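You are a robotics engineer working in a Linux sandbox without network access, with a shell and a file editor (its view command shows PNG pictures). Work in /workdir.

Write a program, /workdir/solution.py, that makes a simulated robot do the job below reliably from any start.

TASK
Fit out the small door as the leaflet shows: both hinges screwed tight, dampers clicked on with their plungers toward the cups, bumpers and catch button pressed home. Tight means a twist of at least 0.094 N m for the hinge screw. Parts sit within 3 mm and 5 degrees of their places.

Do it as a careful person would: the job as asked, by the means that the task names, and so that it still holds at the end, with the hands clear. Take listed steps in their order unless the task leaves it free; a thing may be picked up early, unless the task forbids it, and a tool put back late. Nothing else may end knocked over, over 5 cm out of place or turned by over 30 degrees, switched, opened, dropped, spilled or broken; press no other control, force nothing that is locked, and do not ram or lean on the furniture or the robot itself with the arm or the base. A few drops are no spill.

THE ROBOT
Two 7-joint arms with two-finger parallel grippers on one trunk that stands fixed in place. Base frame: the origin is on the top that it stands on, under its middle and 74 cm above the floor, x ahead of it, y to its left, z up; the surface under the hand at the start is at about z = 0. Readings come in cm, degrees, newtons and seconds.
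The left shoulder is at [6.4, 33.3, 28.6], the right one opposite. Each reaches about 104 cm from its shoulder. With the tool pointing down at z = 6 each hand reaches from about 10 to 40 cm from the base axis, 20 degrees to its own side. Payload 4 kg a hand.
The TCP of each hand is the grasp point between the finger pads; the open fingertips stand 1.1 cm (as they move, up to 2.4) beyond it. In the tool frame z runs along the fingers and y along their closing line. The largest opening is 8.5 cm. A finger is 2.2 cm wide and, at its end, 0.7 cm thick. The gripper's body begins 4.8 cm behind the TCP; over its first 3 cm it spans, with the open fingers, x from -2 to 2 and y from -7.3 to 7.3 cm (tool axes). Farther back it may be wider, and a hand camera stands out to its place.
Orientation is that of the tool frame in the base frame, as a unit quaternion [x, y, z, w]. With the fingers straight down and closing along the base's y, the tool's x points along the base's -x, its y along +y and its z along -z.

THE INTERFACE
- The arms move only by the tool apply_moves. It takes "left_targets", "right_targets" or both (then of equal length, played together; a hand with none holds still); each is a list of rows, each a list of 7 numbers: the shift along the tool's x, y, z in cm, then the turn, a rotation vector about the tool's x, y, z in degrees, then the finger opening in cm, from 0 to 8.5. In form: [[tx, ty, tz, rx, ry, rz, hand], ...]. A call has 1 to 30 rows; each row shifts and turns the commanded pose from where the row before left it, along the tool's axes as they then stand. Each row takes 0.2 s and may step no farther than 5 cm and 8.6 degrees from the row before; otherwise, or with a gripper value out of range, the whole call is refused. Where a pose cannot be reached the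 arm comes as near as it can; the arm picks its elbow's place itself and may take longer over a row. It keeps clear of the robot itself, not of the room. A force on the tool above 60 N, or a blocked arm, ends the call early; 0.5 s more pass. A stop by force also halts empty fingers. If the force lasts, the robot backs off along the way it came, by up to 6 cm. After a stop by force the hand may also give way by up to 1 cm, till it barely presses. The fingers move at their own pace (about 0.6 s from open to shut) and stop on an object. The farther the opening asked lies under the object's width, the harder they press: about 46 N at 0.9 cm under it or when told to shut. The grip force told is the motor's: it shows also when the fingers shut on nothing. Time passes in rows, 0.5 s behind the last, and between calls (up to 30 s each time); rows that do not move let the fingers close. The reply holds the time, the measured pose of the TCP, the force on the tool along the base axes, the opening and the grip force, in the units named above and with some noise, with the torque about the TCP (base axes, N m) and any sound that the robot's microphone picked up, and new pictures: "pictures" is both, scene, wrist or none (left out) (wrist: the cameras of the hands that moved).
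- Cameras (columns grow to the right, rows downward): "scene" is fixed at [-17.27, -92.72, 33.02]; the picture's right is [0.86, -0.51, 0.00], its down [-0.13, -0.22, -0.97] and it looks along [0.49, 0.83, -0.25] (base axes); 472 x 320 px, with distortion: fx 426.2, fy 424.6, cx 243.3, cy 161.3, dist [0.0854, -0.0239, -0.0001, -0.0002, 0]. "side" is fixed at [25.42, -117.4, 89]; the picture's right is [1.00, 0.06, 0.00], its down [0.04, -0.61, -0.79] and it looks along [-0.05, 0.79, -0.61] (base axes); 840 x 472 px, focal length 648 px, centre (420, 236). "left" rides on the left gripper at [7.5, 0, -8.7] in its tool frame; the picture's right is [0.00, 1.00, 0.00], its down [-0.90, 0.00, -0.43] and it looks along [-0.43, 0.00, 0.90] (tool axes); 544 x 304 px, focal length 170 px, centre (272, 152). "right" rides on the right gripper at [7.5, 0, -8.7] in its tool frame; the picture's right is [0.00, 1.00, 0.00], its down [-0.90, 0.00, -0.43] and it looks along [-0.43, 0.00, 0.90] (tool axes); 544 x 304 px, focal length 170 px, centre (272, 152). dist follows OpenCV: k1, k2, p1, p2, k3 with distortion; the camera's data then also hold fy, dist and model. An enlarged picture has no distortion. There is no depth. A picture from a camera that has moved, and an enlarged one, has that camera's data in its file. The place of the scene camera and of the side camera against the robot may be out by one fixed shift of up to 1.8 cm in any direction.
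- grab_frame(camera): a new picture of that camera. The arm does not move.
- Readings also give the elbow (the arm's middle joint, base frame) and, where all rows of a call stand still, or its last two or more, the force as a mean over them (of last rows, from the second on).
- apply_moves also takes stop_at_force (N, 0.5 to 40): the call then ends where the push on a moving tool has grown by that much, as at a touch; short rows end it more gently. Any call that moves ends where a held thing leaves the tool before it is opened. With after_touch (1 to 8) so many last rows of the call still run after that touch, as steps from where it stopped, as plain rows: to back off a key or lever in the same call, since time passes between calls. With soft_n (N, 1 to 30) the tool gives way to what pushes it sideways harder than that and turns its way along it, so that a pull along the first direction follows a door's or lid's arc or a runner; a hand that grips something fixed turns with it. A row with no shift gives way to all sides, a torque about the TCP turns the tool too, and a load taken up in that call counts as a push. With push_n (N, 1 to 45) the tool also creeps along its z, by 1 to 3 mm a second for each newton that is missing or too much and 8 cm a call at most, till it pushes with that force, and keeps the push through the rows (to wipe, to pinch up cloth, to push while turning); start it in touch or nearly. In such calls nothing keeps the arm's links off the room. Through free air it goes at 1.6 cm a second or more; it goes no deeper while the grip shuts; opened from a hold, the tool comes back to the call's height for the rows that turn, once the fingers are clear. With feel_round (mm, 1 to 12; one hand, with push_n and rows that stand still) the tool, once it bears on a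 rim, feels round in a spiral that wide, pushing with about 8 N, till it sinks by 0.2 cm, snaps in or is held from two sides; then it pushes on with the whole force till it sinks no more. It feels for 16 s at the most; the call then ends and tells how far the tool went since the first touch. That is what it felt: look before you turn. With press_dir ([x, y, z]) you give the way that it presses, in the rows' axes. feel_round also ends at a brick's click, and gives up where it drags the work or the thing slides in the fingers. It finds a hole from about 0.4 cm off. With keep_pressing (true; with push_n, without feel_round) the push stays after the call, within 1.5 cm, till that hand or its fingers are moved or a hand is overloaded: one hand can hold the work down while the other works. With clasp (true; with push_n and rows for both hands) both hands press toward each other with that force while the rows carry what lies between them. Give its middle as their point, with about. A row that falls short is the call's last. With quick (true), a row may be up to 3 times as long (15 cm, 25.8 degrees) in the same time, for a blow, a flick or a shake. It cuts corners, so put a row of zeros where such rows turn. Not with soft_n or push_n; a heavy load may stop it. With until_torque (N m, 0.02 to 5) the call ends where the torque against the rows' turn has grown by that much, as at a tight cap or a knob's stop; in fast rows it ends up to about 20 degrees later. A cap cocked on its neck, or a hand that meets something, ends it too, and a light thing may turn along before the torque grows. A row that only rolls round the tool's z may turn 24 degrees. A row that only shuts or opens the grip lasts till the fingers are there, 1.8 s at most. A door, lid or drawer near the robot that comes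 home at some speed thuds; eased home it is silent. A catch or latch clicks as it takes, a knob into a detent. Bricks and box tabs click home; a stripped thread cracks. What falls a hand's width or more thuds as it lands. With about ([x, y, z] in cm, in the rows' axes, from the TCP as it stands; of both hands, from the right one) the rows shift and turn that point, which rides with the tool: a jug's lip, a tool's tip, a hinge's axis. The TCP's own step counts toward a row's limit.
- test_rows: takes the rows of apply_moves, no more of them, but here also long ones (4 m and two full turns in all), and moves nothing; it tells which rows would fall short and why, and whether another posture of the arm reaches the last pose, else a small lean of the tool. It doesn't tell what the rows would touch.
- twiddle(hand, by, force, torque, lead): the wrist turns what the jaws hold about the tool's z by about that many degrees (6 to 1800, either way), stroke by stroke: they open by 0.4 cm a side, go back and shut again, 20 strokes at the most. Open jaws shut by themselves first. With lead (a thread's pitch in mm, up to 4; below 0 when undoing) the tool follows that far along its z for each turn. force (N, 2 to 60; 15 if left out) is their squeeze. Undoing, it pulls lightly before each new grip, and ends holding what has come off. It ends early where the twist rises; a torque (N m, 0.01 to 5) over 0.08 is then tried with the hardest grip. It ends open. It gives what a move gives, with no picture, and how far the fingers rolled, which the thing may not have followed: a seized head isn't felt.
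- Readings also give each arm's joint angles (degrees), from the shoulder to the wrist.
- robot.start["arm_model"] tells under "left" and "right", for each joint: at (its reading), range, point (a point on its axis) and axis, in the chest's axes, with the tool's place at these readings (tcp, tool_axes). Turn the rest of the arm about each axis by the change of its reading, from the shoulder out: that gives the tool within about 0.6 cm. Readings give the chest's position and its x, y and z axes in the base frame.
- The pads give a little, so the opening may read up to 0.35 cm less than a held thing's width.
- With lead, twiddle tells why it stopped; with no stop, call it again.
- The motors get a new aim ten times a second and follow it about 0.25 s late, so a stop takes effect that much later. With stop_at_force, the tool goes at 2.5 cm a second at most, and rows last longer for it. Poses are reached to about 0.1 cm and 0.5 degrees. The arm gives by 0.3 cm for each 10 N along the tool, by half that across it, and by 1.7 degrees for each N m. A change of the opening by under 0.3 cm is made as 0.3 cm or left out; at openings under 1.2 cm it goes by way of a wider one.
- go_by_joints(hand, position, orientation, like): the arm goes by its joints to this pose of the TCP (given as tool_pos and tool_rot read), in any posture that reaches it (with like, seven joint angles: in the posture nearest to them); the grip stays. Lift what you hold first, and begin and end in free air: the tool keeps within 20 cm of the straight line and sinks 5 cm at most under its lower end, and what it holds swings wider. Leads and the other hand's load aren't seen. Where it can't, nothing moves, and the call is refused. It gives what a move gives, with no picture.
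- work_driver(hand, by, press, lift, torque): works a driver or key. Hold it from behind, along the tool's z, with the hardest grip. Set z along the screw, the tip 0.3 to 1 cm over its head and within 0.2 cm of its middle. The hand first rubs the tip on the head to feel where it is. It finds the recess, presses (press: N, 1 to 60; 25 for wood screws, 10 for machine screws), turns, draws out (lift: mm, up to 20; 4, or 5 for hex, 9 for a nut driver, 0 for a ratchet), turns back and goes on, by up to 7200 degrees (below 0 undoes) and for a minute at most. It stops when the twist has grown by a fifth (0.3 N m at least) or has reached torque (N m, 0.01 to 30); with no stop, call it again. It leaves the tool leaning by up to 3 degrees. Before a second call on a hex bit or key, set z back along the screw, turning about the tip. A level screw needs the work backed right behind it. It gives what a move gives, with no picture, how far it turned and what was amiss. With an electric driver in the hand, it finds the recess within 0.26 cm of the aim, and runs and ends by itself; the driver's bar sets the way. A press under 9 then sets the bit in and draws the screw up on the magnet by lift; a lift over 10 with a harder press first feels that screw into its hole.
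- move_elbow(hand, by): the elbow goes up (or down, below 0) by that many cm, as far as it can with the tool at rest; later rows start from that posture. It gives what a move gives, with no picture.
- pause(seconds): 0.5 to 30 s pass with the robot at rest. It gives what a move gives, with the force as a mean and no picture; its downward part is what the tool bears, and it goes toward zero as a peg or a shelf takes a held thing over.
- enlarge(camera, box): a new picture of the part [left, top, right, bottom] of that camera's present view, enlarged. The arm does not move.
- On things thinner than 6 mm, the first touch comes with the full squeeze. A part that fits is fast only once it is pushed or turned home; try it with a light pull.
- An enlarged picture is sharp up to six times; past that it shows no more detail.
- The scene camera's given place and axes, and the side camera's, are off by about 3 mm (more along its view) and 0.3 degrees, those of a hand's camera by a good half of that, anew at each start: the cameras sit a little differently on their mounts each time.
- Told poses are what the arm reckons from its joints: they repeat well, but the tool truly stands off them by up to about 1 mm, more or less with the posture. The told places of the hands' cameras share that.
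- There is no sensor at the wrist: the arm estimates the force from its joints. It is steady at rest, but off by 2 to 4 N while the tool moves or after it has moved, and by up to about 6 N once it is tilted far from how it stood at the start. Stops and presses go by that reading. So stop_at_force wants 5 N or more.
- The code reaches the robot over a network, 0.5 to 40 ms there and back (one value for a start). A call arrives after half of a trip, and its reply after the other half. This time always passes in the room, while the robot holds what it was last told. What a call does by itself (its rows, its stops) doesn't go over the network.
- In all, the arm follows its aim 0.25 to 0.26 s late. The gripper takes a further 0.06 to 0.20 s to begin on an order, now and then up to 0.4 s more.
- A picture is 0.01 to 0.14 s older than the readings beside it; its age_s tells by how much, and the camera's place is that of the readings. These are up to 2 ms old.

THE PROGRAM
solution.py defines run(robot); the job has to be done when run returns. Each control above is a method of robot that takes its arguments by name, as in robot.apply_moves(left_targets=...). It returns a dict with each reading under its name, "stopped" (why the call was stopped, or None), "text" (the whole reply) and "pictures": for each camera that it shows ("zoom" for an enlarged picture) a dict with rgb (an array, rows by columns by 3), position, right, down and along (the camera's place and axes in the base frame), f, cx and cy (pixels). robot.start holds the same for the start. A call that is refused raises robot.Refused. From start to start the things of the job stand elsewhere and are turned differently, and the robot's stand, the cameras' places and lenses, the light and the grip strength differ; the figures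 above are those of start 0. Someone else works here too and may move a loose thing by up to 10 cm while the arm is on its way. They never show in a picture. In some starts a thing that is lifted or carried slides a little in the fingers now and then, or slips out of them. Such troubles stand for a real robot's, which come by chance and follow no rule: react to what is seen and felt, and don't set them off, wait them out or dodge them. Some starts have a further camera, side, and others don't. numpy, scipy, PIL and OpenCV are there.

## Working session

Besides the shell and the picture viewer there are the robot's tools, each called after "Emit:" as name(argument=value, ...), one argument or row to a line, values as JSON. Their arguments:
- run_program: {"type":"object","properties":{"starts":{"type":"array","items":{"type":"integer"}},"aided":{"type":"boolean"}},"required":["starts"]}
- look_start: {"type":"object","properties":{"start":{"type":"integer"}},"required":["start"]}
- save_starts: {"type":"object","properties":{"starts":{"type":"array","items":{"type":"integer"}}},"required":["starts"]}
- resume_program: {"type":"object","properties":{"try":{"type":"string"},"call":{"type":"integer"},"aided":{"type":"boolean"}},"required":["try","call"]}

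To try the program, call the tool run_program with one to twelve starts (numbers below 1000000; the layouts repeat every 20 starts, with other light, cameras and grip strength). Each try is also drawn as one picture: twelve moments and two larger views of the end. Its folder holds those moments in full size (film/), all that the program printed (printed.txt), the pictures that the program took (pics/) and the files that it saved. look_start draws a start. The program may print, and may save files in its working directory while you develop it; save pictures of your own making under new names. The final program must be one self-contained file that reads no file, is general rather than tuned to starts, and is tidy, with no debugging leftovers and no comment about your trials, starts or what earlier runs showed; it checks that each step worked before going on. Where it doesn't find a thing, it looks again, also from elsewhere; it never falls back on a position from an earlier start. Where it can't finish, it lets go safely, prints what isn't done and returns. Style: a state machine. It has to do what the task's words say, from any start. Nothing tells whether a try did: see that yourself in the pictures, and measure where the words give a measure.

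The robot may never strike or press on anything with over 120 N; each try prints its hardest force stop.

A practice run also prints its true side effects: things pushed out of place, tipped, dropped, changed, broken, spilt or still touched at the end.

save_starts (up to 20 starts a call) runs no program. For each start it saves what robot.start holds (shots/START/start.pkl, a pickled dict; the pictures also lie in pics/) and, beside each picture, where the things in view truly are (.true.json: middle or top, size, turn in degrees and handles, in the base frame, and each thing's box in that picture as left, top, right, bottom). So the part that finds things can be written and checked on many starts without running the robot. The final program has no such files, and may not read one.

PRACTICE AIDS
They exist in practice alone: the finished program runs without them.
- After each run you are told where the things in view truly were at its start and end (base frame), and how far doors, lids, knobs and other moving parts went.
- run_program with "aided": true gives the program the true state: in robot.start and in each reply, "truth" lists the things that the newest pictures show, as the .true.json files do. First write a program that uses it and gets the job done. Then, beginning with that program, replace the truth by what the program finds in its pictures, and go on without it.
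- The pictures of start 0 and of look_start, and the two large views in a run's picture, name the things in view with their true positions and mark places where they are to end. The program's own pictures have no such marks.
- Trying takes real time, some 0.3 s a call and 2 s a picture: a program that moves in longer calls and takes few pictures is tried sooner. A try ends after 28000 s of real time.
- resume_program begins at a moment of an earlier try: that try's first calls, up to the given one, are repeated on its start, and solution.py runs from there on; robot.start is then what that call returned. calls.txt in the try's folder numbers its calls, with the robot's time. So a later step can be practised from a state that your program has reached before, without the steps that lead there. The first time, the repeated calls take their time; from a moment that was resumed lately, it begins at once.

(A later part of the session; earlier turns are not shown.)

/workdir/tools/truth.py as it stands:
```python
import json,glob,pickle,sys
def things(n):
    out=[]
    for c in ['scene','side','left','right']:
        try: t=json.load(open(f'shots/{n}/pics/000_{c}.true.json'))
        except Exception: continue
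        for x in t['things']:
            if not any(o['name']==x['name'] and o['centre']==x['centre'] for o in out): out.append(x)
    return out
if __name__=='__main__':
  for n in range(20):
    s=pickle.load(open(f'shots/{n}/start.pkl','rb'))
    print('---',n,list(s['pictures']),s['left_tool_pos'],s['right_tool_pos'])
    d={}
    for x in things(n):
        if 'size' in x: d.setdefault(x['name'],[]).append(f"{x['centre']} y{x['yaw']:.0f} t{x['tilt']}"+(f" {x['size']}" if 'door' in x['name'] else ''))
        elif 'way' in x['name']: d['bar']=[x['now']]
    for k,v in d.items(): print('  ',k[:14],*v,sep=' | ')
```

```bash
cd /workdir; python3 tools/truth.py | tail -n +117
```

```text
   | small door | [29.8, 0.5, 1.0] y-83 t0 [30.0, 22.6, 1.9]
   | soft-close hin | [31.7, 33.7, 2.4] y-85 t3 | [32.4, 25.3, 2.4] y-85 t3
   | clip-on damper | [21.7, 32.8, 3.7] y-85 t0 | [22.5, 24.4, 3.7] y-85 t0
   | hinge screw | [17.8, -40.7, 0.3] y-153 t80 | [11.4, -40.7, 0.3] y-147 t80
   | push-in bumper | [27.4, -18.4, 0.6] y30 t90 | [20.5, -37.2, 0.6] y157 t90
   | catch button | [29.8, -23.4, 0.8] y-174 t180
   | cross screwdri | [34.7, -31.9, 10.1] y-88 t1
   | electric cross | [34.2, -23.4, 15.9] y-88 t1
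   | bar | 0.5
   | tool block | [34.5, -27.5, 3.5] y-88 t0
   | door leaflet | [55.1, -1.9, 13.3] y-90 t0 [42.0, 19.3, 26.5]
--- 12 ['scene', 'right', 'left', 'side'] [45.71, 4.86, 24.24] [34.89, -29.95, 34.99]
   | small door | [30.3, -3.0, 1.0] y173 t0 [30.0, 22.6, 1.9]
   | soft-close hin | [35.7, 35.5, 2.2] y19 t11 | [37.9, 23.4, 2.4] y-85 t3
   | clip-on damper | [27.1, 30.9, 3.7] y-85 t0 | [27.9, 22.5, 3.7] y-85 t0
   | hinge screw | [21.5, -39.9, 0.3] y-172 t80 | [18.5, -35.5, 0.3] y105 t80 | [23.5, -29.5, 2.3] y-90 t0 | [17.6, -30.0, 0.4] y79 t79
   | push-in bumper | [28.8, -22.5, 2.3] y-90 t0 | [36.6, -36.2, 0.5] y-20 t67
   | catch button | [28.8, -32.5, 2.3] y-90 t0
   | electric cross | [43.8, -26.3, 15.9] y-104 t1
   | door leaflet | [60.9, 0.5, 13.3] y-92 t0 [42.0, 19.3, 26.5]
   | cross screwdri | [41.9, -34.6, 10.1] y-104 t1
   | bar | 0.5
--- 13 ['scene', 'right', 'left', 'side'] [47.97, 25.57, 26.93] [42.97, -16.52, 28.97]
   | small door | [32.6, 5.6, 1.0] y-93 t0 [30.0, 22.6, 1.9]
   | soft-close hin | [31.2, 36.0, 2.4] y-89 t3 | [31.3, 27.6, 2.4] y-89 t3
   | clip-on damper | [21.1, 35.9, 3.7] y-89 t0 | [21.3, 27.5, 3.7] y-89 t0
   | hinge screw | [18.5, -20.5, 2.3] y-90 t0 | [18.6, -36.1, 0.3] y-110 t80 | [13.1, -27.9, 0.3] y-48 t80
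   | push-in bumper | [23.8, -17.5, 2.3] y-90 t0 | [23.8, -22.5, 2.3] y-90 t0
   | catch button | [15.8, -13.1, 0.6] y-45 t52
   | electric cross | [37.0, -22.0, 15.9] y-99 t1
   | bar | 0.5
   | cross screwdri | [35.8, -30.4, 10.1] y-99 t1
   | door leaflet | [56.6, 7.6, 13.3] y-90 t0 [42.0, 19.3, 26.5]
--- 14 ['scene', 'right', 'left', 'side'] [54.16, 4.1, 30.27] [36.96, -27.34, 34.11]
   | small door | [31.1, -2.2, 1.0] y1 t0 [30.0, 22.6, 1.9]
   | soft-close hin | [35.8, 26.5, 2.4] y-86 t3 | [36.4, 18.1, 2.4] y-86 t3
   | clip-on damper | [25.8, 25.8, 3.7] y-86 t0 | [26.3, 17.4, 3.7] y-86 t0
   | hinge screw | [24.0, -45.7, 0.3] y-4 t80 | [17.8, -28.1, 0.3] y-87 t80 | [19.6, -35.0, 0.3] y-65 t80
   | push-in bumper | [29.0, -23.0, 0.6] y-168 t90
   | catch button | [32.5, -40.7, 0.6] y-169 t52
   | electric cross | [40.2, -26.7, 15.9] y-97 t1
   | cross screwdri | [39.3, -35.2, 10.1] y-97 t1
   | bar | 0.5
   | door leaflet | [60.9, -1.5, 13.3] y-86 t0 [42.0, 19.3, 26.5]
   | tool block | [39.8, -30.8, 3.5] y-97 t0
--- 15 ['scene', 'right', 'left', 'side'] [48.61, 24.34, 34.16] [43.25, -15.74, 29.68]
   | small door | [20.2, 5.8, 1.0] y92 t0 [30.0, 22.6, 1.9]
   | soft-close hin | [31.2, 37.5, 2.4] y-93 t3 | [30.8, 29.1, 2.4] y-93 t3
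   | clip-on damper | [21.2, 38.1, 3.7] y-93 t0 | [20.8, 29.7, 3.7] y-93 t0
   | hinge screw | [11.1, -24.0, 0.3] y176 t80 | [13.4, -27.0, 0.3] y-60 t80 | [11.3, -19.9, 0.3] y148 t80
   | push-in bumper | [18.9, -12.9, 0.6] y166 t90 | [23.8, -23.2, 2.3] y-92 t0
   | catch button | [29.9, -23.6, 0.8] y166 t180
   | electric cross | [35.2, -18.0, 15.9] y-97 t1
   | bar | 0.5
   | cross screwdri | [34.2, -26.5, 10.1] y-97 t1
   | tool block | [34.8, -22.1, 3.5] y-97 t0
--- 16 ['scene', 'right', 'left', 'side'] [43.67, 14.33, 33.57] [46.05, -28.8, 25.51]
   | small door | [33.3, 1.1, 1.0] y-90 t0 [30.0, 22.6, 1.9]
   | soft-close hin | [40.8, 33.4, 2.4] y-80 t3 | [42.3, 25.2, 2.4] y-80 t3
   | clip-on damper | [30.9, 31.6, 3.7] y-80 t0 | [32.4, 23.3, 3.7] y-80 t0
   | hinge screw | [20.5, -37.2, 0.3] y51 t80 | [18.6, -23.2, 0.3] y91 t80 | [19.2, -41.0, 0.3] y-54 t80 | [16.3, -39.0, 0.3] y-163 t80
   | push-in bumper | [28.8, -22.5, 2.3] y-90 t0 | [28.8, -27.5, 2.3] y-90 t0
   | catch button | [17.0, -20.6, 0.8] y-64 t180
   | electric cross | [44.8, -23.5, 15.9] y-106 t1
   | cross screwdri | [42.5, -31.7, 10.1] y-106 t1
   | bar | 0.5
--- 17 ['scene', 'right', 'left', 'side'] [37.6, 2.12, 26.86] [49.69, -43.33, 26.5]
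   | small door | [31.3, -9.5, 1.0] y-93 t0 [30.0, 22.6, 1.9]
   | soft-close hin | [36.6, 25.3, 2.4] y-101 t3 | [35.0, 17.0, 2.4] y-101 t3
   | clip-on damper | [26.7, 27.1, 3.7] y-101 t0 | [25.2, 18.9, 3.7] y-101 t0
   | hinge screw | [16.7, -34.5, 0.3] y-96 t80 | [23.3, -37.3, 2.3] y-91 t0 | [23.2, -41.3, 2.3] y-91 t0 | [23.7, -51.5, 0.3] y-149 t80
   | push-in bumper | [27.2, -29.9, 0.6] y97 t90 | [28.5, -39.3, 2.3] y-91 t0
   | catch button | [28.5, -44.3, 2.3] y-91 t0
   | electric cross | [42.7, -35.7, 15.9] y-86 t1
   | cross screwdri | [43.4, -44.2, 10.1] y-86 t1
   | bar | 0.5
--- 18 ['scene', 'right', 'left', 'side'] [54.34, 0.07, 28.94] [47.57, -51.76, 29.81]
   | small door | [32.0, -10.8, 1.0] y-153 t0 [30.0, 22.6, 1.9]
   | soft-close hin | [35.4, 24.8, 2.2] y21 t11 | [35.2, 12.4, 2.4] y-93 t3
   | clip-on damper | [25.6, 21.3, 3.7] y-93 t0 | [25.2, 13.0, 3.7] y-93 t0
   | hinge screw | [16.0, -46.0, 0.3] y-162 t80 | [16.6, -37.8, 0.3] y-122 t80 | [18.6, -34.0, 0.3] y-147 t80 | [19.9, -48.3, 0.3] y-57 t80
   | push-in bumper | [28.8, -32.5, 2.3] y-90 t0 | [32.6, -38.3, 0.6] y13 t90
   | catch button | [30.7, -49.3, 0.8] y-22 t180
   | cross screwdri | [41.2, -43.9, 10.1] y-81 t1
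   | door leaflet | [61.7, -1.6, 13.3] y-89 t0 [42.0, 19.3, 26.5]
   | electric cross | [39.8, -35.5, 15.9] y-81 t1
   | bar | 0.5
--- 19 ['scene', 'right', 'left', 'side'] [53.68, -8.27, 31.72] [41.18, -63.94, 25.89]
   | small door | [30.1, -12.9, 1.0] y-167 t0 [30.0, 22.6, 1.9]
   | soft-close hin | [37.4, 24.8, 2.2] y-11 t11 | [36.5, 12.6, 2.4] y-90 t3
   | clip-on damper | [26.5, 20.9, 3.7] y-90 t0 | [26.5, 12.5, 3.7] y-90 t0
   | hinge screw | [16.4, -45.9, 0.3] y-123 t80 | [15.7, -35.5, 0.3] y145 t80 | [22.9, -49.7, 0.3] y-73 t80
   | push-in bumper | [28.8, -32.5, 2.3] y-90 t0 | [30.2, -47.1, 0.6] y167 t90
   | catch button | [35.0, -40.6, 0.8] y64 t180
   | cross screwdri | [40.1, -43.5, 10.1] y-85 t1
   | door leaflet | [60.8, -4.3, 13.3] y-89 t0 [42.0, 19.3, 26.5]
   | electric cross | [39.3, -35.0, 15.9] y-85 t1
   | bar | 0.5
   | tool block | [39.8, -39.1, 3.5] y-85 t0
```

View /workdir/view/side0.png

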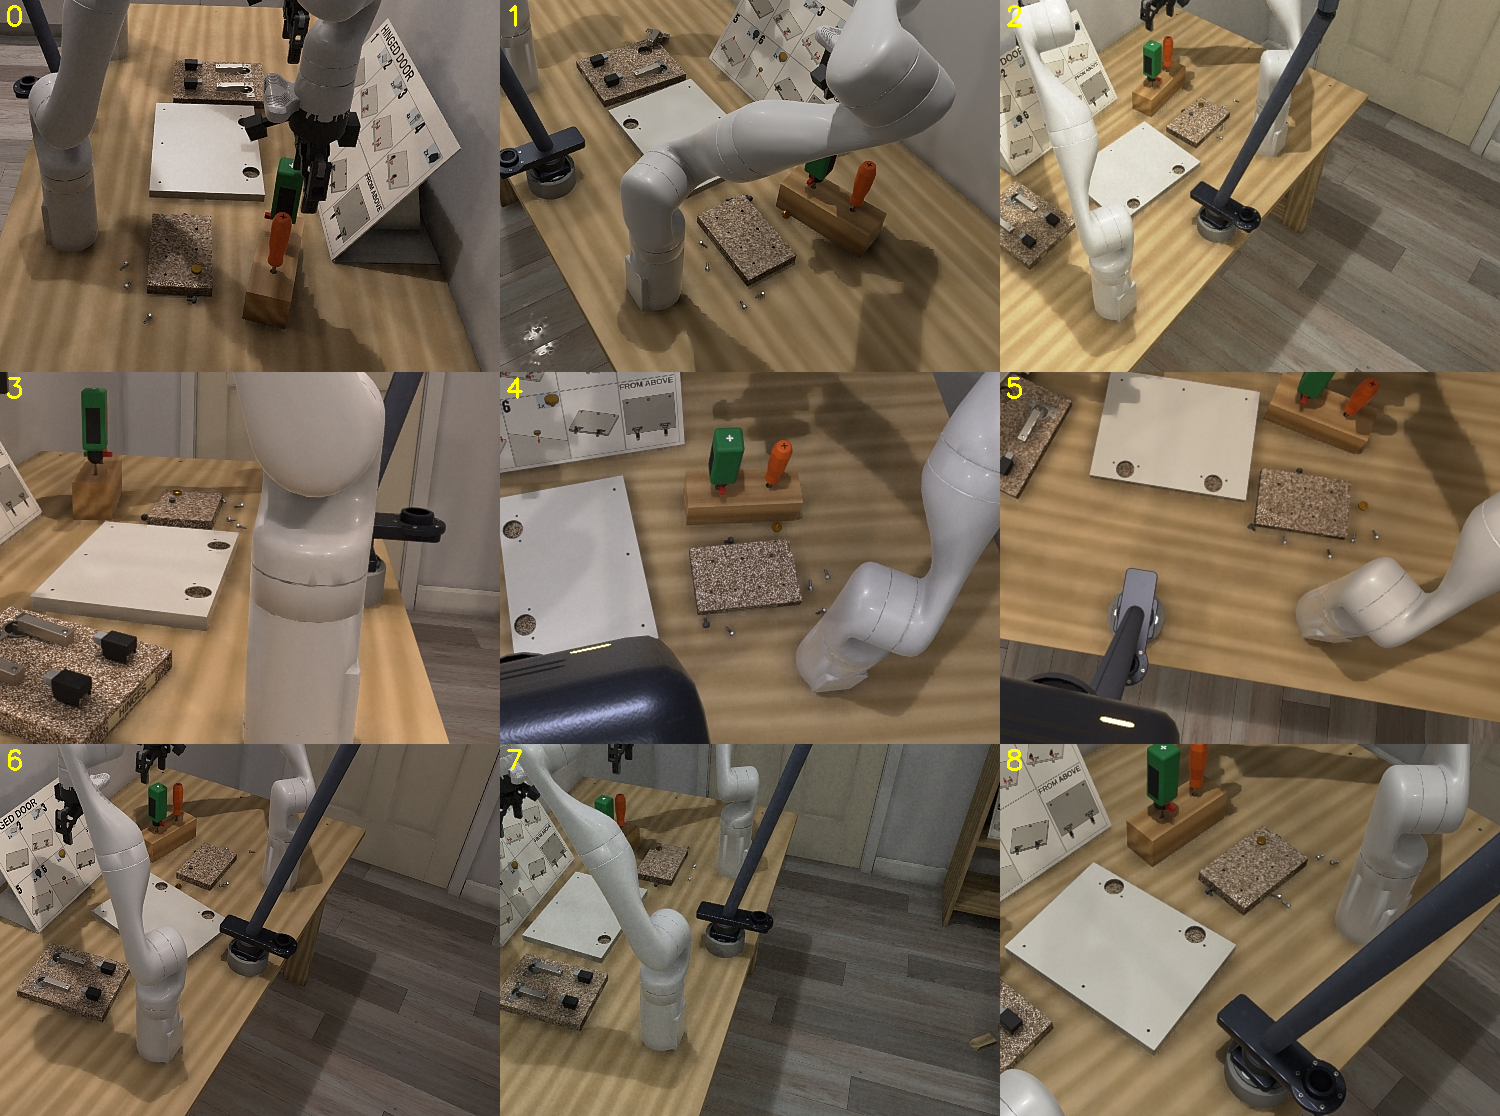

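View /workdir/view/side1.png

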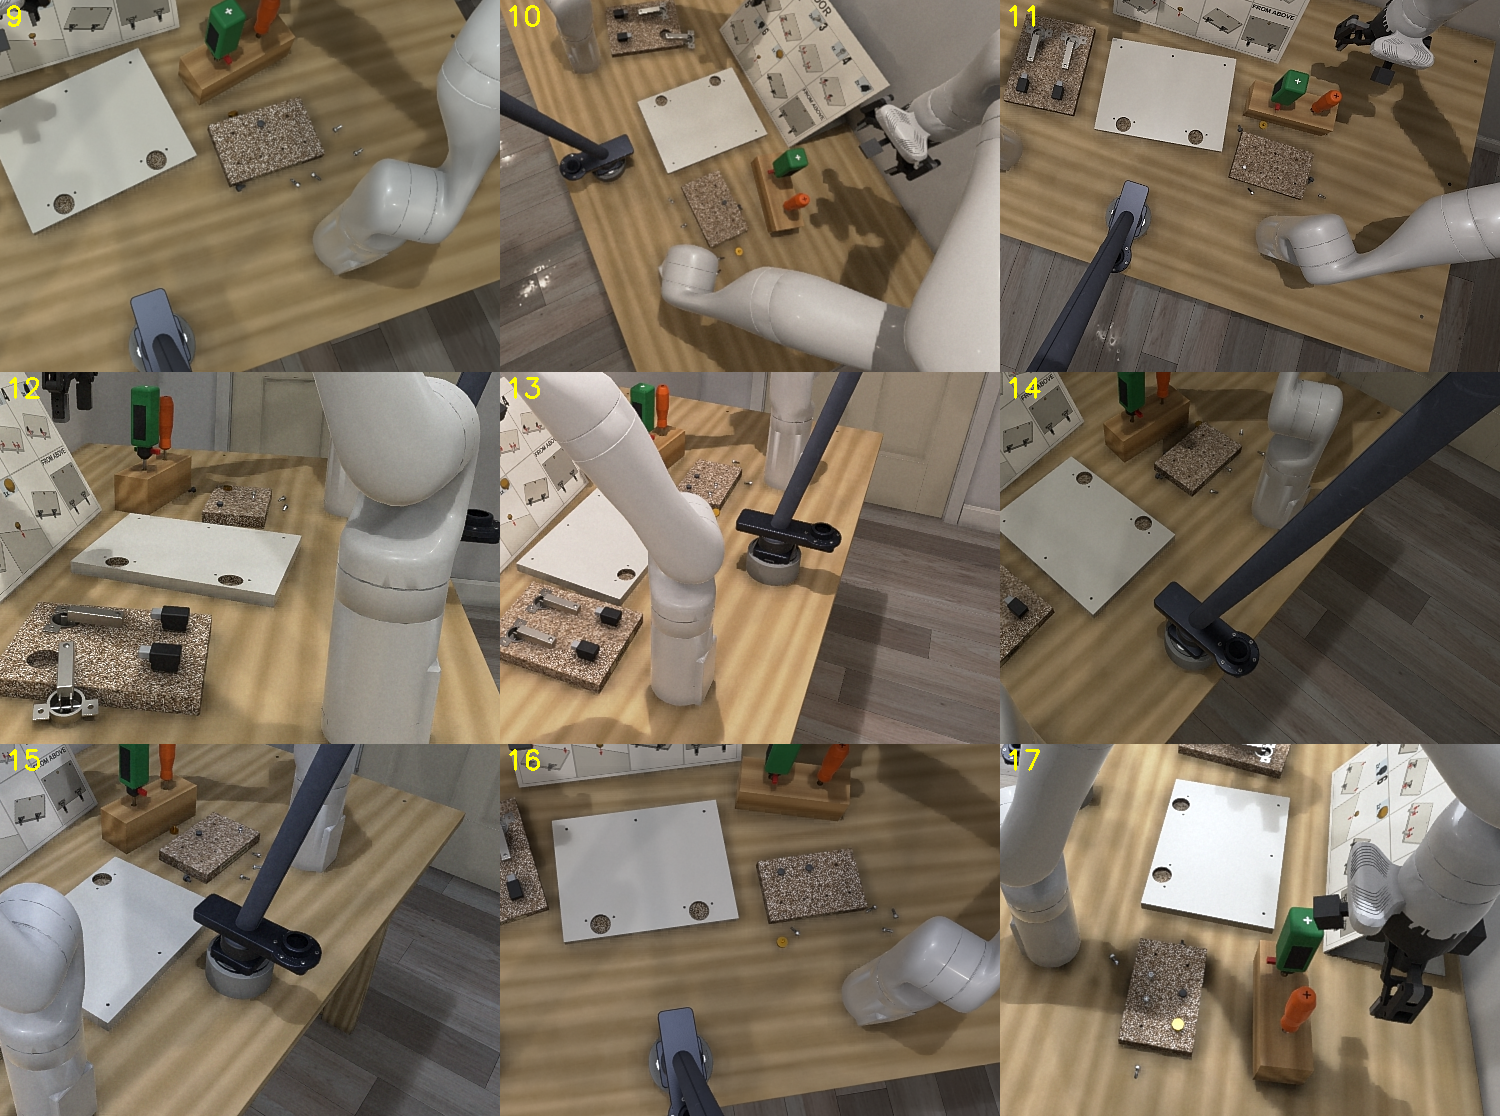

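```bash
cd /workdir; cat > tools/base.py <<'E'
import numpy as np, cv2, pickle
from scipy.spatial.transform import Rotation as Rot

DOWN = np.diag([-1.0, 1.0, -1.0])
def rz(d): return Rot.from_euler('z', d, degrees=True).as_matrix()
def ry(d): return Rot.from_euler('y', d, degrees=True).as_matrix()
def rx(d): return Rot.from_euler('x', d, degrees=True).as_matrix()

class Arm:
    def __init__(s, robot, hand):
        s.r, s.h = robot, hand
        st = robot.start
        s.p = np.array(st[hand+'_tool_pos'], float)
        s.R = Rot.from_quat(st[hand+'_tool_rot']).as_matrix()
        s.g = min(8.5, st[hand+'_finger_gap'])
        s.last = st
    def rows(s, p, R, g=None, step=4.5, turn=8.0):
        g = s.g if g is None else g
        rv = Rot.from_matrix(s.R.T @ R).as_rotvec()
        n = max(1, int(np.ceil(max(np.linalg.norm(p - s.p)/step, np.degrees(np.linalg.norm(rv))/turn))))
        out = []; Rk = s.R
        for k in range(n):
            out.append([*(Rk.T @ ((p - s.p)/n)), *np.degrees(rv/n), g])
            Rk = Rk @ Rot.from_rotvec(rv/n).as_matrix()
        return [[float(v) for v in r] for r in out]
    def go(s, p, R=None, g=None, step=4.5, turn=8.0, **kw):
        p = np.array(p, float); R = s.R if R is None else R
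        rows = s.rows(p, R, g, step, turn)
        for i in range(0, len(rows), 30):
            s.last = s.r.apply_moves(**{s.h+'_targets': rows[i:i+30]}, **kw)
        s.p, s.R = p, R
        if g is not None: s.g = g
        mp, mR = s.meas()
        e = np.degrees(Rot.from_matrix(mR.T@R).magnitude())
        if s.last['stopped'] or np.linalg.norm(mp-p) > 0.3 or e > 1.5:
            print('  !', s.h, s.last['stopped'], np.round(mp-p, 2), round(e, 1))
            s.p, s.R = mp, mR
        return s.last
    def meas(s):
        return np.array(s.last[s.h+'_tool_pos']), Rot.from_quat(s.last[s.h+'_tool_rot']).as_matrix()

def project(pic, P):
    d = np.asarray(P, float) - pic['position']
    z = d @ pic['along']
    return np.stack([pic['cx'] + pic['f']*(d @ pic['right'])/z, pic['cy'] + pic['f']*(d @ pic['down'])/z], -1)
E
cat > tools/e1.py <<'E'
def run(robot):
    L, R = Arm(robot, 'left'), Arm(robot, 'right')
    print(robot.start.keys())
    R.go([40,-40,35], DOWN)
    L.go([38,-2,28], ry(-25) @ DOWN)
    r = robot.grab_frame(camera='left')
    print(r.keys()); print(r['text'])
    for box in ([136,0,408,152],[136,100,408,252],[0,0,544,304]):
        r = robot.enlarge(camera='left', box=box)
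        print(r['text']); print({k:(v if k!='rgb' else v.shape) for k,v in r['pictures']['zoom'].items()})
    r = robot.enlarge(camera='left', box=[200,100,260,160])
    print({k:(v if k!='rgb' else v.shape) for k,v in r['pictures']['zoom'].items()})
    r = robot.enlarge(camera='left', box=[200,100,230,190])
    print({k:(v if k!='rgb' else v.shape) for k,v in r['pictures']['zoom'].items()})
E
cat tools/base.py tools/e1.py > solution.py
```

```text
(no output)
```

Emit:
run_program(
  starts=[1],
  aided=true,
)

```text
start 1: the program ran to its end; ended at 3 s after 8 calls; force stops 0; side effects: none; picture: runs/002_start1/film.png
truly, at the start (base frame, cm): small door middle [31.0, -2.8, 1.0], turned -89.0 degrees; soft-close hinge middle [42.4, 30.7, 2.2], turned -48.0 degrees; soft-close hinge middle [34.7, 18.8, 2.4], turned -92.0 degrees; clip-on damper middle [25.0, 27.6, 3.7], turned -92.0 degrees; clip-on damper middle [24.7, 19.3, 3.7], turned -92.0 degrees; hinge screw middle [21.3, -43.7, 0.3], turned 118.0 degrees; hinge screw middle [16.5, -33.9, 0.3], turned 114.0 degrees; hinge screw middle [17.6, -43.7, 0.3], turned 29.0 degrees; hinge screw middle [18.5, -29.5, 0.3], turned -127.0 degrees; push-in bumper middle [29.1, -23.0, 0.6], turned 47.0 degrees; push-in bumper middle [32.9, -24.3, 0.6], turned 95.0 degrees; catch button middle [36.6, -31.4, 0.6], turned 100.0 degrees; electric cross screwdriver middle [41.5, -32.5, 15.9], turned -72.0 degrees; cross screwdriver middle [44.3, -40.6, 10.1], turned -72.0 degrees; way bar (green end pushed in: it drives in; red: o middle [41.0, -32.6, 10.8], slid to 0.5 (shut -0.5, open 0.5); door leaflet middle [61.3, -2.5, 13.3], turned -89.0 degrees
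truly, at the end (base frame, cm): small door middle [31.0, -2.8, 1.0], turned -89.0 degrees; soft-close hinge middle [42.4, 30.7, 2.2], turned -48.0 degrees; soft-close hinge middle [34.7, 18.8, 2.4], turned -92.0 degrees; clip-on damper middle [25.0, 27.6, 3.7], turned -92.0 degrees; clip-on damper middle [24.7, 19.3, 3.7], turned -92.0 degrees; hinge screw middle [21.3, -43.7, 0.3], turned 118.0 degrees; hinge screw middle [16.5, -33.9, 0.3], turned 114.0 degrees; hinge screw middle [17.6, -43.7, 0.3], turned 29.0 degrees; hinge screw middle [18.5, -29.5, 0.3], turned -127.0 degrees; push-in bumper middle [32.9, -24.3, 0.6], turned 95.0 degrees; catch button middle [36.6, -31.4, 0.6], turned 100.0 degrees; electric cross screwdriver middle [41.5, -32.5, 15.9], turned -72.0 degrees; cross screwdriver middle [44.3, -40.6, 10.1], turned -72.0 degrees; way bar (green end pushed in: it drives in; red: o middle [41.0, -32.6, 10.8], slid to 0.5 (shut -0.5, open 0.5); door leaflet middle [61.3, -2.5, 13.3], turned -89.0 degrees; electric cross screwdriver shaft middle [41.5, -32.4, 5.5], turned to 0.0 degrees (shut 0.0, open 360.0)
truly, parts that move: way bar (green end pushed in: it drives in; red: o slides from -5 (shut) to 5 (open) mm: 5 at the start, 5 to 5 on the way, 5 at the end; electric cross screwdriver shaft turns from 0 (shut) to 360 (open) degrees: 0 at the start, 0 to 0 on the way, 0 at the end
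dict_keys(['stopped', 'text', 't', 'left_tool_pos', 'left_tool_rot', 'left_ft_force', 'left_wrist_torque', 'left_finger_gap', 'left_grasp_force', 'left_joint angles', 'left_elbow', 'right_tool_pos', 'right_tool_rot', 'right_ft_force', 'right_wrist_torque', 'right_finger_gap', 'right_grasp_force', 'right_joint angles', 'right_elbow', 'chest position', 'chest axes', 'truth', 'pictures', 'arm_model'])
dict_keys(['stopped', 'text', 'taken', 'truth', 'pictures'])
taken
2.00 times; it has an f, cx and cy of its own
{'position': array([27.34, -2.07, 32.7 ]), 'right': array([-0.0038,  1.    , -0.0036]), 'down': array([0.6362, 0.0052, 0.7715]), 'along': array([ 7.715e-01,  6.000e-04, -6.362e-01]), 'f': 340.2, 'cx': 272.0, 'cy': 304.0, 'age_s': 0.026, 'rgb': (304, 544, 3)}
2.00 times; it has an f, cx and cy of its own
{'position': array([27.34, -2.08, 32.7 ]), 'right': array([-0.0038,  1.    , -0.0039]), 'down': array([0.6362, 0.0054, 0.7715]), 'along': array([ 7.715e-01,  4.000e-04, -6.362e-01]), 'f': 340.2, 'cx': 272.0, 'cy': 104.0, 'age_s': 0.046, 'rgb': (304, 544, 3)}
1.00 times; it has an f, cx and cy of its own
{'position': array([27.34, -2.09, 32.7 ]), 'right': array([-0.0038,  1.    , -0.004 ]), 'down': array([0.6362, 0.0056, 0.7715]), 'along': array([ 7.715e-01,  4.000e-04, -6.362e-01]), 'f': 170.1, 'cx': 272.0, 'cy': 152.0, 'age_s': 0.043, 'rgb': (304, 544, 3)}
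{'position': array([27.35, -2.09, 32.7 ]), 'right': array([-0.0037,  1.    , -0.0039]), 'down': array([0.6362, 0.0054, 0.7714]), 'along': array([ 7.714e-01,  4.000e-04, -6.362e-01]), 'f': 861.8, 'cx': 484.8, 'cy': 263.5, 'age_s': 0.03, 'rgb': (304, 544, 3)}
{'position': array([27.36, -2.08, 32.69]), 'right': array([-0.0037,  1.    , -0.0038]), 'down': array([0.6364, 0.0053, 0.7713]), 'along': array([ 7.713e-01,  4.000e-04, -6.364e-01]), 'f': 574.5, 'cx': 464.5, 'cy': 175.6, 'age_s': 0.05, 'rgb': (304, 544, 3)}
```

```bash
cd /workdir; ls -R runs | head -50; cat runs/002_start1/calls.txt
```

```text
runs:
002_start1

runs/002_start1:
calls.txt
film
film.png
pics
printed.txt
solution.py

runs/002_start1/film:
00_0s.png
01_0s.png
02_0s.png
03_0s.png
04_0s.png
05_0s.png
06_3s.png
07_3s.png
08_3s.png
09_3s.png
10_3s.png
11_3s.png

runs/002_start1/pics:
000_left.json
000_left.png
000_right.json
000_right.png
000_scene.json
000_scene.png
000_side.json
000_side.png
003_left.json
003_left.png
004_zoom.json
004_zoom.png
005_zoom.json
005_zoom.png
006_zoom.json
006_zoom.png
007_zoom.json
007_zoom.png
008_zoom.json
008_zoom.png
1 0.9 s apply_moves
2 2.5 s apply_moves
3 2.5 s grab_frame
4 2.5 s enlarge
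5 2.5 s enlarge
6 2.5 s enlarge
7 2.6 s enlarge
8 2.6 s enlarge
```

View /workdir/runs/002_start1/pics/003_left.png

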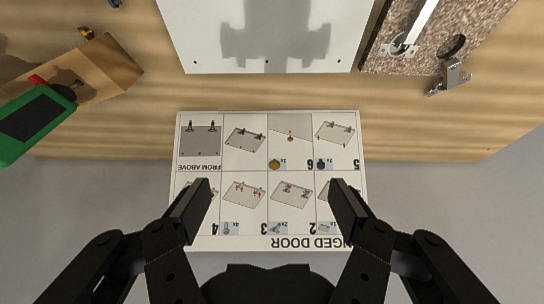

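View /workdir/runs/002_start1/pics/004_zoom.png

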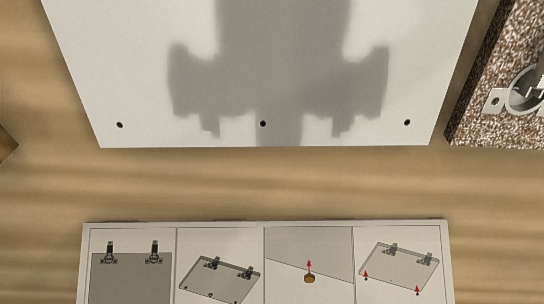

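View /workdir/runs/002_start1/film.png

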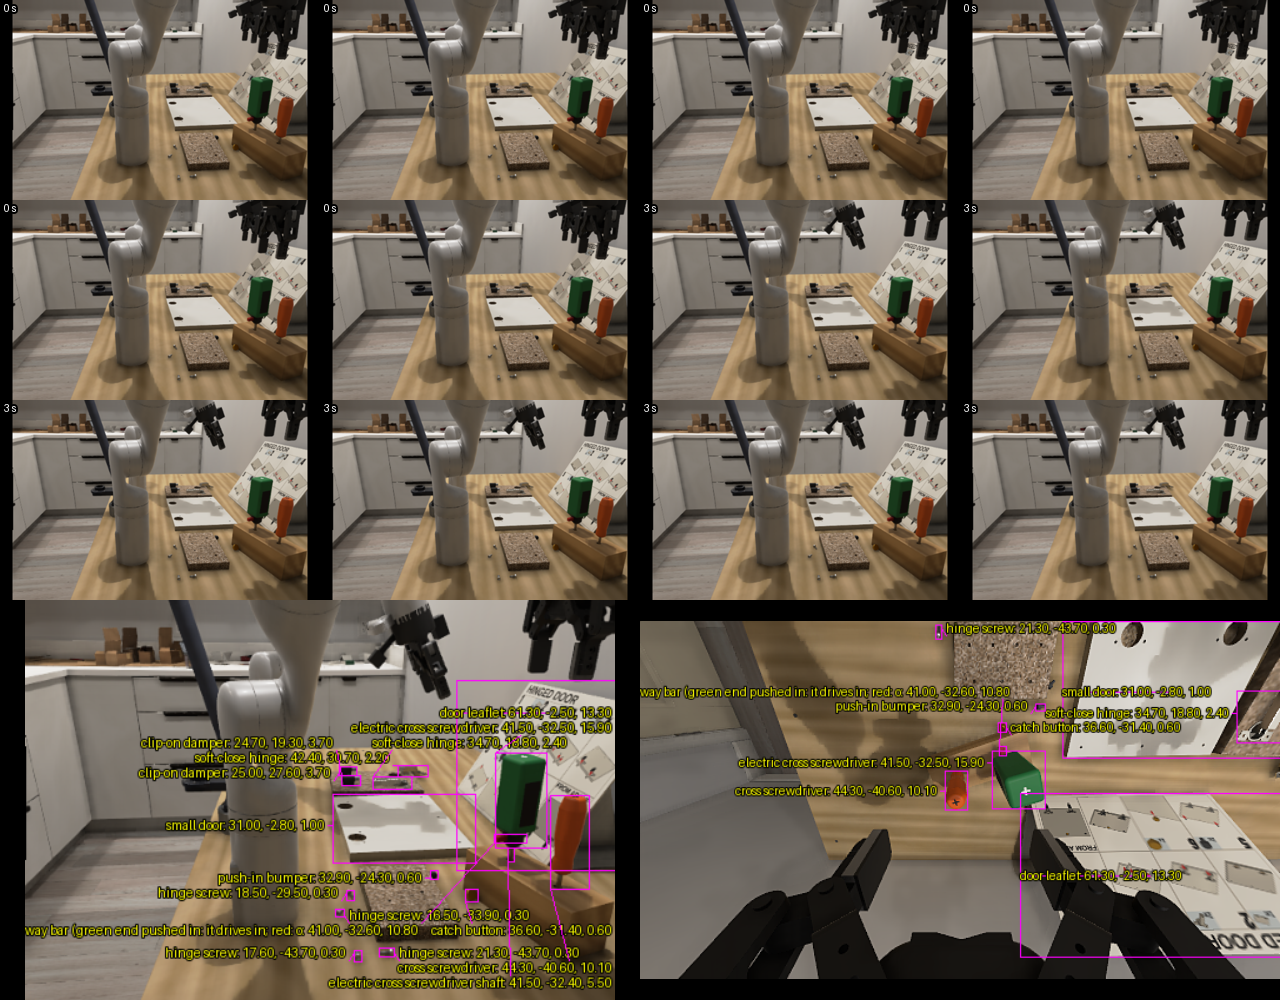

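```bash
cd /workdir; cat >> tools/base.py <<'E'

def zoom_at(robot, cam, uv, k=6.0):
    w, h = 544/k, 304/k
    l = float(np.clip(uv[0]-w/2, 0, 544-w)); t = float(np.clip(uv[1]-h/2, 0, 304-h))
    return robot.enlarge(camera=cam, box=[l, t, l+w, t+h])['pictures']['zoom']

CAM_T = np.array([7.5, 0, -8.7]); CAM_A = np.array([-0.43, 0, 0.9027])
def cam_pose_for(target, dist, R, off=15.0):
    """TCP pose so that target is at dist along a ray 'off' degrees above the optical axis"""
    d = R @ (ry(off) @ CAM_A)
    return np.array(target) - d*dist - R @ CAM_T
def save(name, pic):
    cv2.imwrite(name+'.png', pic['rgb'][..., ::-1]); pickle.dump(pic, open(name+'.pkl', 'wb'))
E
cat > tools/e1.py <<'E'
def run(robot):
    L, R = Arm(robot, 'left'), Arm(robot, 'right')
    R.go([35,-45,35], DOWN)
    L.go([38,-2,32], ry(-50) @ DOWN)
    robot.pause(seconds=1)
    pic = robot.grab_frame(camera='left')['pictures']['left']; save('leaf', pic)
    k=5
    tiles=[]
    for j in range(3):
        row=[]
        for i in range(2):
            row.append(zoom_at(robot,'left',(272+(i-0.5)*544/k, 100+(j-1)*304/k),k)['rgb'])
        tiles.append(np.hstack(row))
    cv2.imwrite('leaflet.png', np.vstack(tiles)[::-1,::-1,::-1])
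    def look(A, name, tgt, dist, Rm, k=3):
        p = cam_pose_for(tgt, dist, Rm)
        A.go([A.p[0],A.p[1],max(A.p[2],p[2]+6)]); A.go(p+[0,0,6], Rm); A.go(p)
        pic = robot.grab_frame(camera=A.h)['pictures'][A.h]
        z = zoom_at(robot, A.h, project(pic, tgt), k); save(name, z)
        print(name, np.round(p,1), A.last[A.h+'_joint angles'])
    L.go([38,10,25], DOWN)
    look(L,'hinge_top',[35,19,2.4],20,DOWN)
    look(L,'hinge2_top',[42.4,30.7,2.4],20,DOWN)
    look(L,'damper_top',[25,19.3,3.7],20,DOWN,5)
    look(L,'hinge_side',[35,19,2.4],22,rz(90)@ry(-35)@DOWN)
    look(L,'damper_side',[25,19.3,3.7],22,rz(90)@ry(-35)@DOWN,5)
    look(L,'cup_top',[22,6,2],20,DOWN,3)
    L.go([30,20,25])
    R.go([25,-30,35]);
    look(R,'tray',[26,-32,2],22,DOWN,2.5)
    look(R,'screw',[18.5,-29.5,.3],17,DOWN,6)
    look(R,'bumper',[29.1,-23,.6],17,DOWN,6)
    look(R,'button',[36.6,-31.4,.6],22,ry(-25)@DOWN,6)
    look(R,'driver',[41.5,-32.5,11],26,ry(-55)@DOWN,1.5)
E
cat tools/base.py tools/e1.py > solution.py
```

```text
(no output)
```

Emit:
run_program(
  starts=[1],
  aided=true,
)

```text
start 1: the program ran to its end; ended at 56 s after 68 calls; force stops 0; side effects: none; picture: runs/003_start1/film.png
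truly, at the start (base frame, cm): small door middle [31.0, -2.8, 1.0], turned -89.0 degrees; soft-close hinge middle [42.4, 30.7, 2.2], turned -48.0 degrees; soft-close hinge middle [34.7, 18.8, 2.4], turned -92.0 degrees; clip-on damper middle [25.0, 27.6, 3.7], turned -92.0 degrees; clip-on damper middle [24.7, 19.3, 3.7], turned -92.0 degrees; hinge screw middle [21.3, -43.7, 0.3], turned 118.0 degrees; hinge screw middle [16.5, -33.9, 0.3], turned 114.0 degrees; hinge screw middle [17.6, -43.7, 0.3], turned 29.0 degrees; hinge screw middle [18.5, -29.5, 0.3], turned -127.0 degrees; push-in bumper middle [29.1, -23.0, 0.6], turned 47.0 degrees; push-in bumper middle [32.9, -24.3, 0.6], turned 95.0 degrees; catch button middle [36.6, -31.4, 0.6], turned 100.0 degrees; electric cross screwdriver middle [41.5, -32.5, 15.9], turned -72.0 degrees; cross screwdriver middle [44.3, -40.6, 10.1], turned -72.0 degrees; way bar (green end pushed in: it drives in; red: o middle [41.0, -32.6, 10.8], slid to 0.5 (shut -0.5, open 0.5); door leaflet middle [61.3, -2.5, 13.3], turned -89.0 degrees
truly, at the end (base frame, cm): small door middle [31.0, -2.8, 1.0], turned -89.0 degrees; soft-close hinge middle [42.4, 30.7, 2.2], turned -48.0 degrees; soft-close hinge middle [34.7, 18.8, 2.4], turned -92.0 degrees; clip-on damper middle [25.0, 27.6, 3.7], turned -92.0 degrees; clip-on damper middle [24.7, 19.3, 3.7], turned -92.0 degrees; hinge screw middle [21.3, -43.7, 0.3], turned 118.0 degrees; hinge screw middle [16.5, -33.9, 0.3], turned 114.0 degrees; hinge screw middle [17.6, -43.7, 0.3], turned 29.0 degrees; hinge screw middle [18.5, -29.5, 0.3], turned -127.0 degrees; push-in bumper middle [29.1, -23.0, 0.6], turned 47.0 degrees; push-in bumper middle [32.9, -24.3, 0.6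], turned 95.0 degrees; catch button middle [36.6, -31.4, 0.6], turned 100.0 degrees; electric cross screwdriver middle [41.5, -32.5, 15.9], turned -72.0 degrees; way bar (green end pushed in: it drives in; red: o middle [41.0, -32.6, 10.8], slid to 0.5 (shut -0.5, open 0.5); cross screwdriver middle [44.3, -40.6, 10.1], turned -72.0 degrees; hinge board middle [31.3, 23.2, 1.7], turned -92.0 degrees
truly, parts that move: way bar (green end pushed in: it drives in; red: o slides from -5 (shut) to 5 (open) mm: 5 at the start, 5 to 5 on the way, 5 at the end; electric cross screwdriver shaft turns from 0 (shut) to 360 (open) degrees: 0 at the start, 0 to 0 on the way, 0 at the end
hinge_top [38.9 19.  13.4] [16.8, 21.2, -8.0, 117.6, 4.3, 41.4, 152.6]
hinge2_top [46.3 30.7 13.4] [-7.4, 26.5, -14.6, 109.2, 9.0, 45.4, 168.0]
damper_top [28.9 19.3 14.7] [4.9, 11.7, -29.7, 131.0, 9.1, 39.1, 138.8]
hinge_side [35.  14.5 15. ] [49.1, 35.8, -3.3, 99.9, 23.3, 74.8, 25.7]
damper_side [25.  14.8 16.3] [57.7, 29.1, -6.0, 110.3, 18.3, 73.9, 16.1]
cup_top [25.9  6.  13. ] [33.8, 21.5, -25.5, 121.2, 14.5, 40.1, 111.1]
tray [ 29.5 -32.   14.9] [111.6, -30.5, 87.8, 137.6, 40.4, 51.4, 127.8]
  ! right None [ 1.59 -0.54  0.15] 0.2
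  ! right None [ 1.62 -0.64  6.15] 0.2
screw [ 22.9 -29.5   8.3] [107.7, -27.4, 77.6, 145.1, 37.4, 47.7, 121.3]
bumper [ 33.5 -23.    8.6] [151.7, -36.1, 117.6, 133.8, 52.6, 40.9, 106.3]
  ! right None [0.07 0.39 4.15] 1.4
button [ 34.3 -31.4  13.8] [-20.6, -5.3, -24.8, 145.0, -0.8, 16.4, 176.3]
  ! right None [2.18 0.66 0.08] 13.8
  ! right None [2.2  0.66 5.95] 0.1
driver [ 29.3 -32.5  22.9] [0.4, -35.4, -3.2, 145.1, 1.1, 29.3, 175.6]
```

```bash
cd /workdir; ls runs/003_start1; cat > tools/grid.py <<'E'
import sys, cv2, numpy as np
out, cols = sys.argv[1], int(sys.argv[2])
ims=[]
for f in sys.argv[3:]:
    im=cv2.imread(f)
    if im is None: print('missing',f); continue
    im=im.copy(); cv2.putText(im,f.split('/')[-1][:-4],(4,14),0,0.5,(0,255,255),1,cv2.LINE_AA); ims.append(im)
h=max(i.shape[0] for i in ims); w=max(i.shape[1] for i in ims)
ims=[np.pad(i,((0,h-i.shape[0]),(0,w-i.shape[1]),(0,0))) for i in ims]
while len(ims)%cols: ims.append(np.zeros_like(ims[0]))
cv2.imwrite(out,np.vstack([np.hstack(ims[i:i+cols]) for i in range(0,len(ims),cols)]))
E
cd runs/003_start1; python3 ../../tools/grid.py ../../view/a.png 3 hinge_top.png hinge2_top.png damper_top.png hinge_side.png damper_side.png cup_top.png tray.png screw.png bumper.png button.png driver.png
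```

```text
bumper.pkl
bumper.png
button.pkl
button.png
calls.txt
cup_top.pkl
cup_top.png
damper_side.pkl
damper_side.png
damper_top.pkl
damper_top.png
driver.pkl
driver.png
film
film.png
hinge2_top.pkl
hinge2_top.png
hinge_side.pkl
hinge_side.png
hinge_top.pkl
hinge_top.png
leaf.pkl
leaf.png
leaflet.png
pics
printed.txt
screw.pkl
screw.png
solution.py
tray.pkl
tray.png
```

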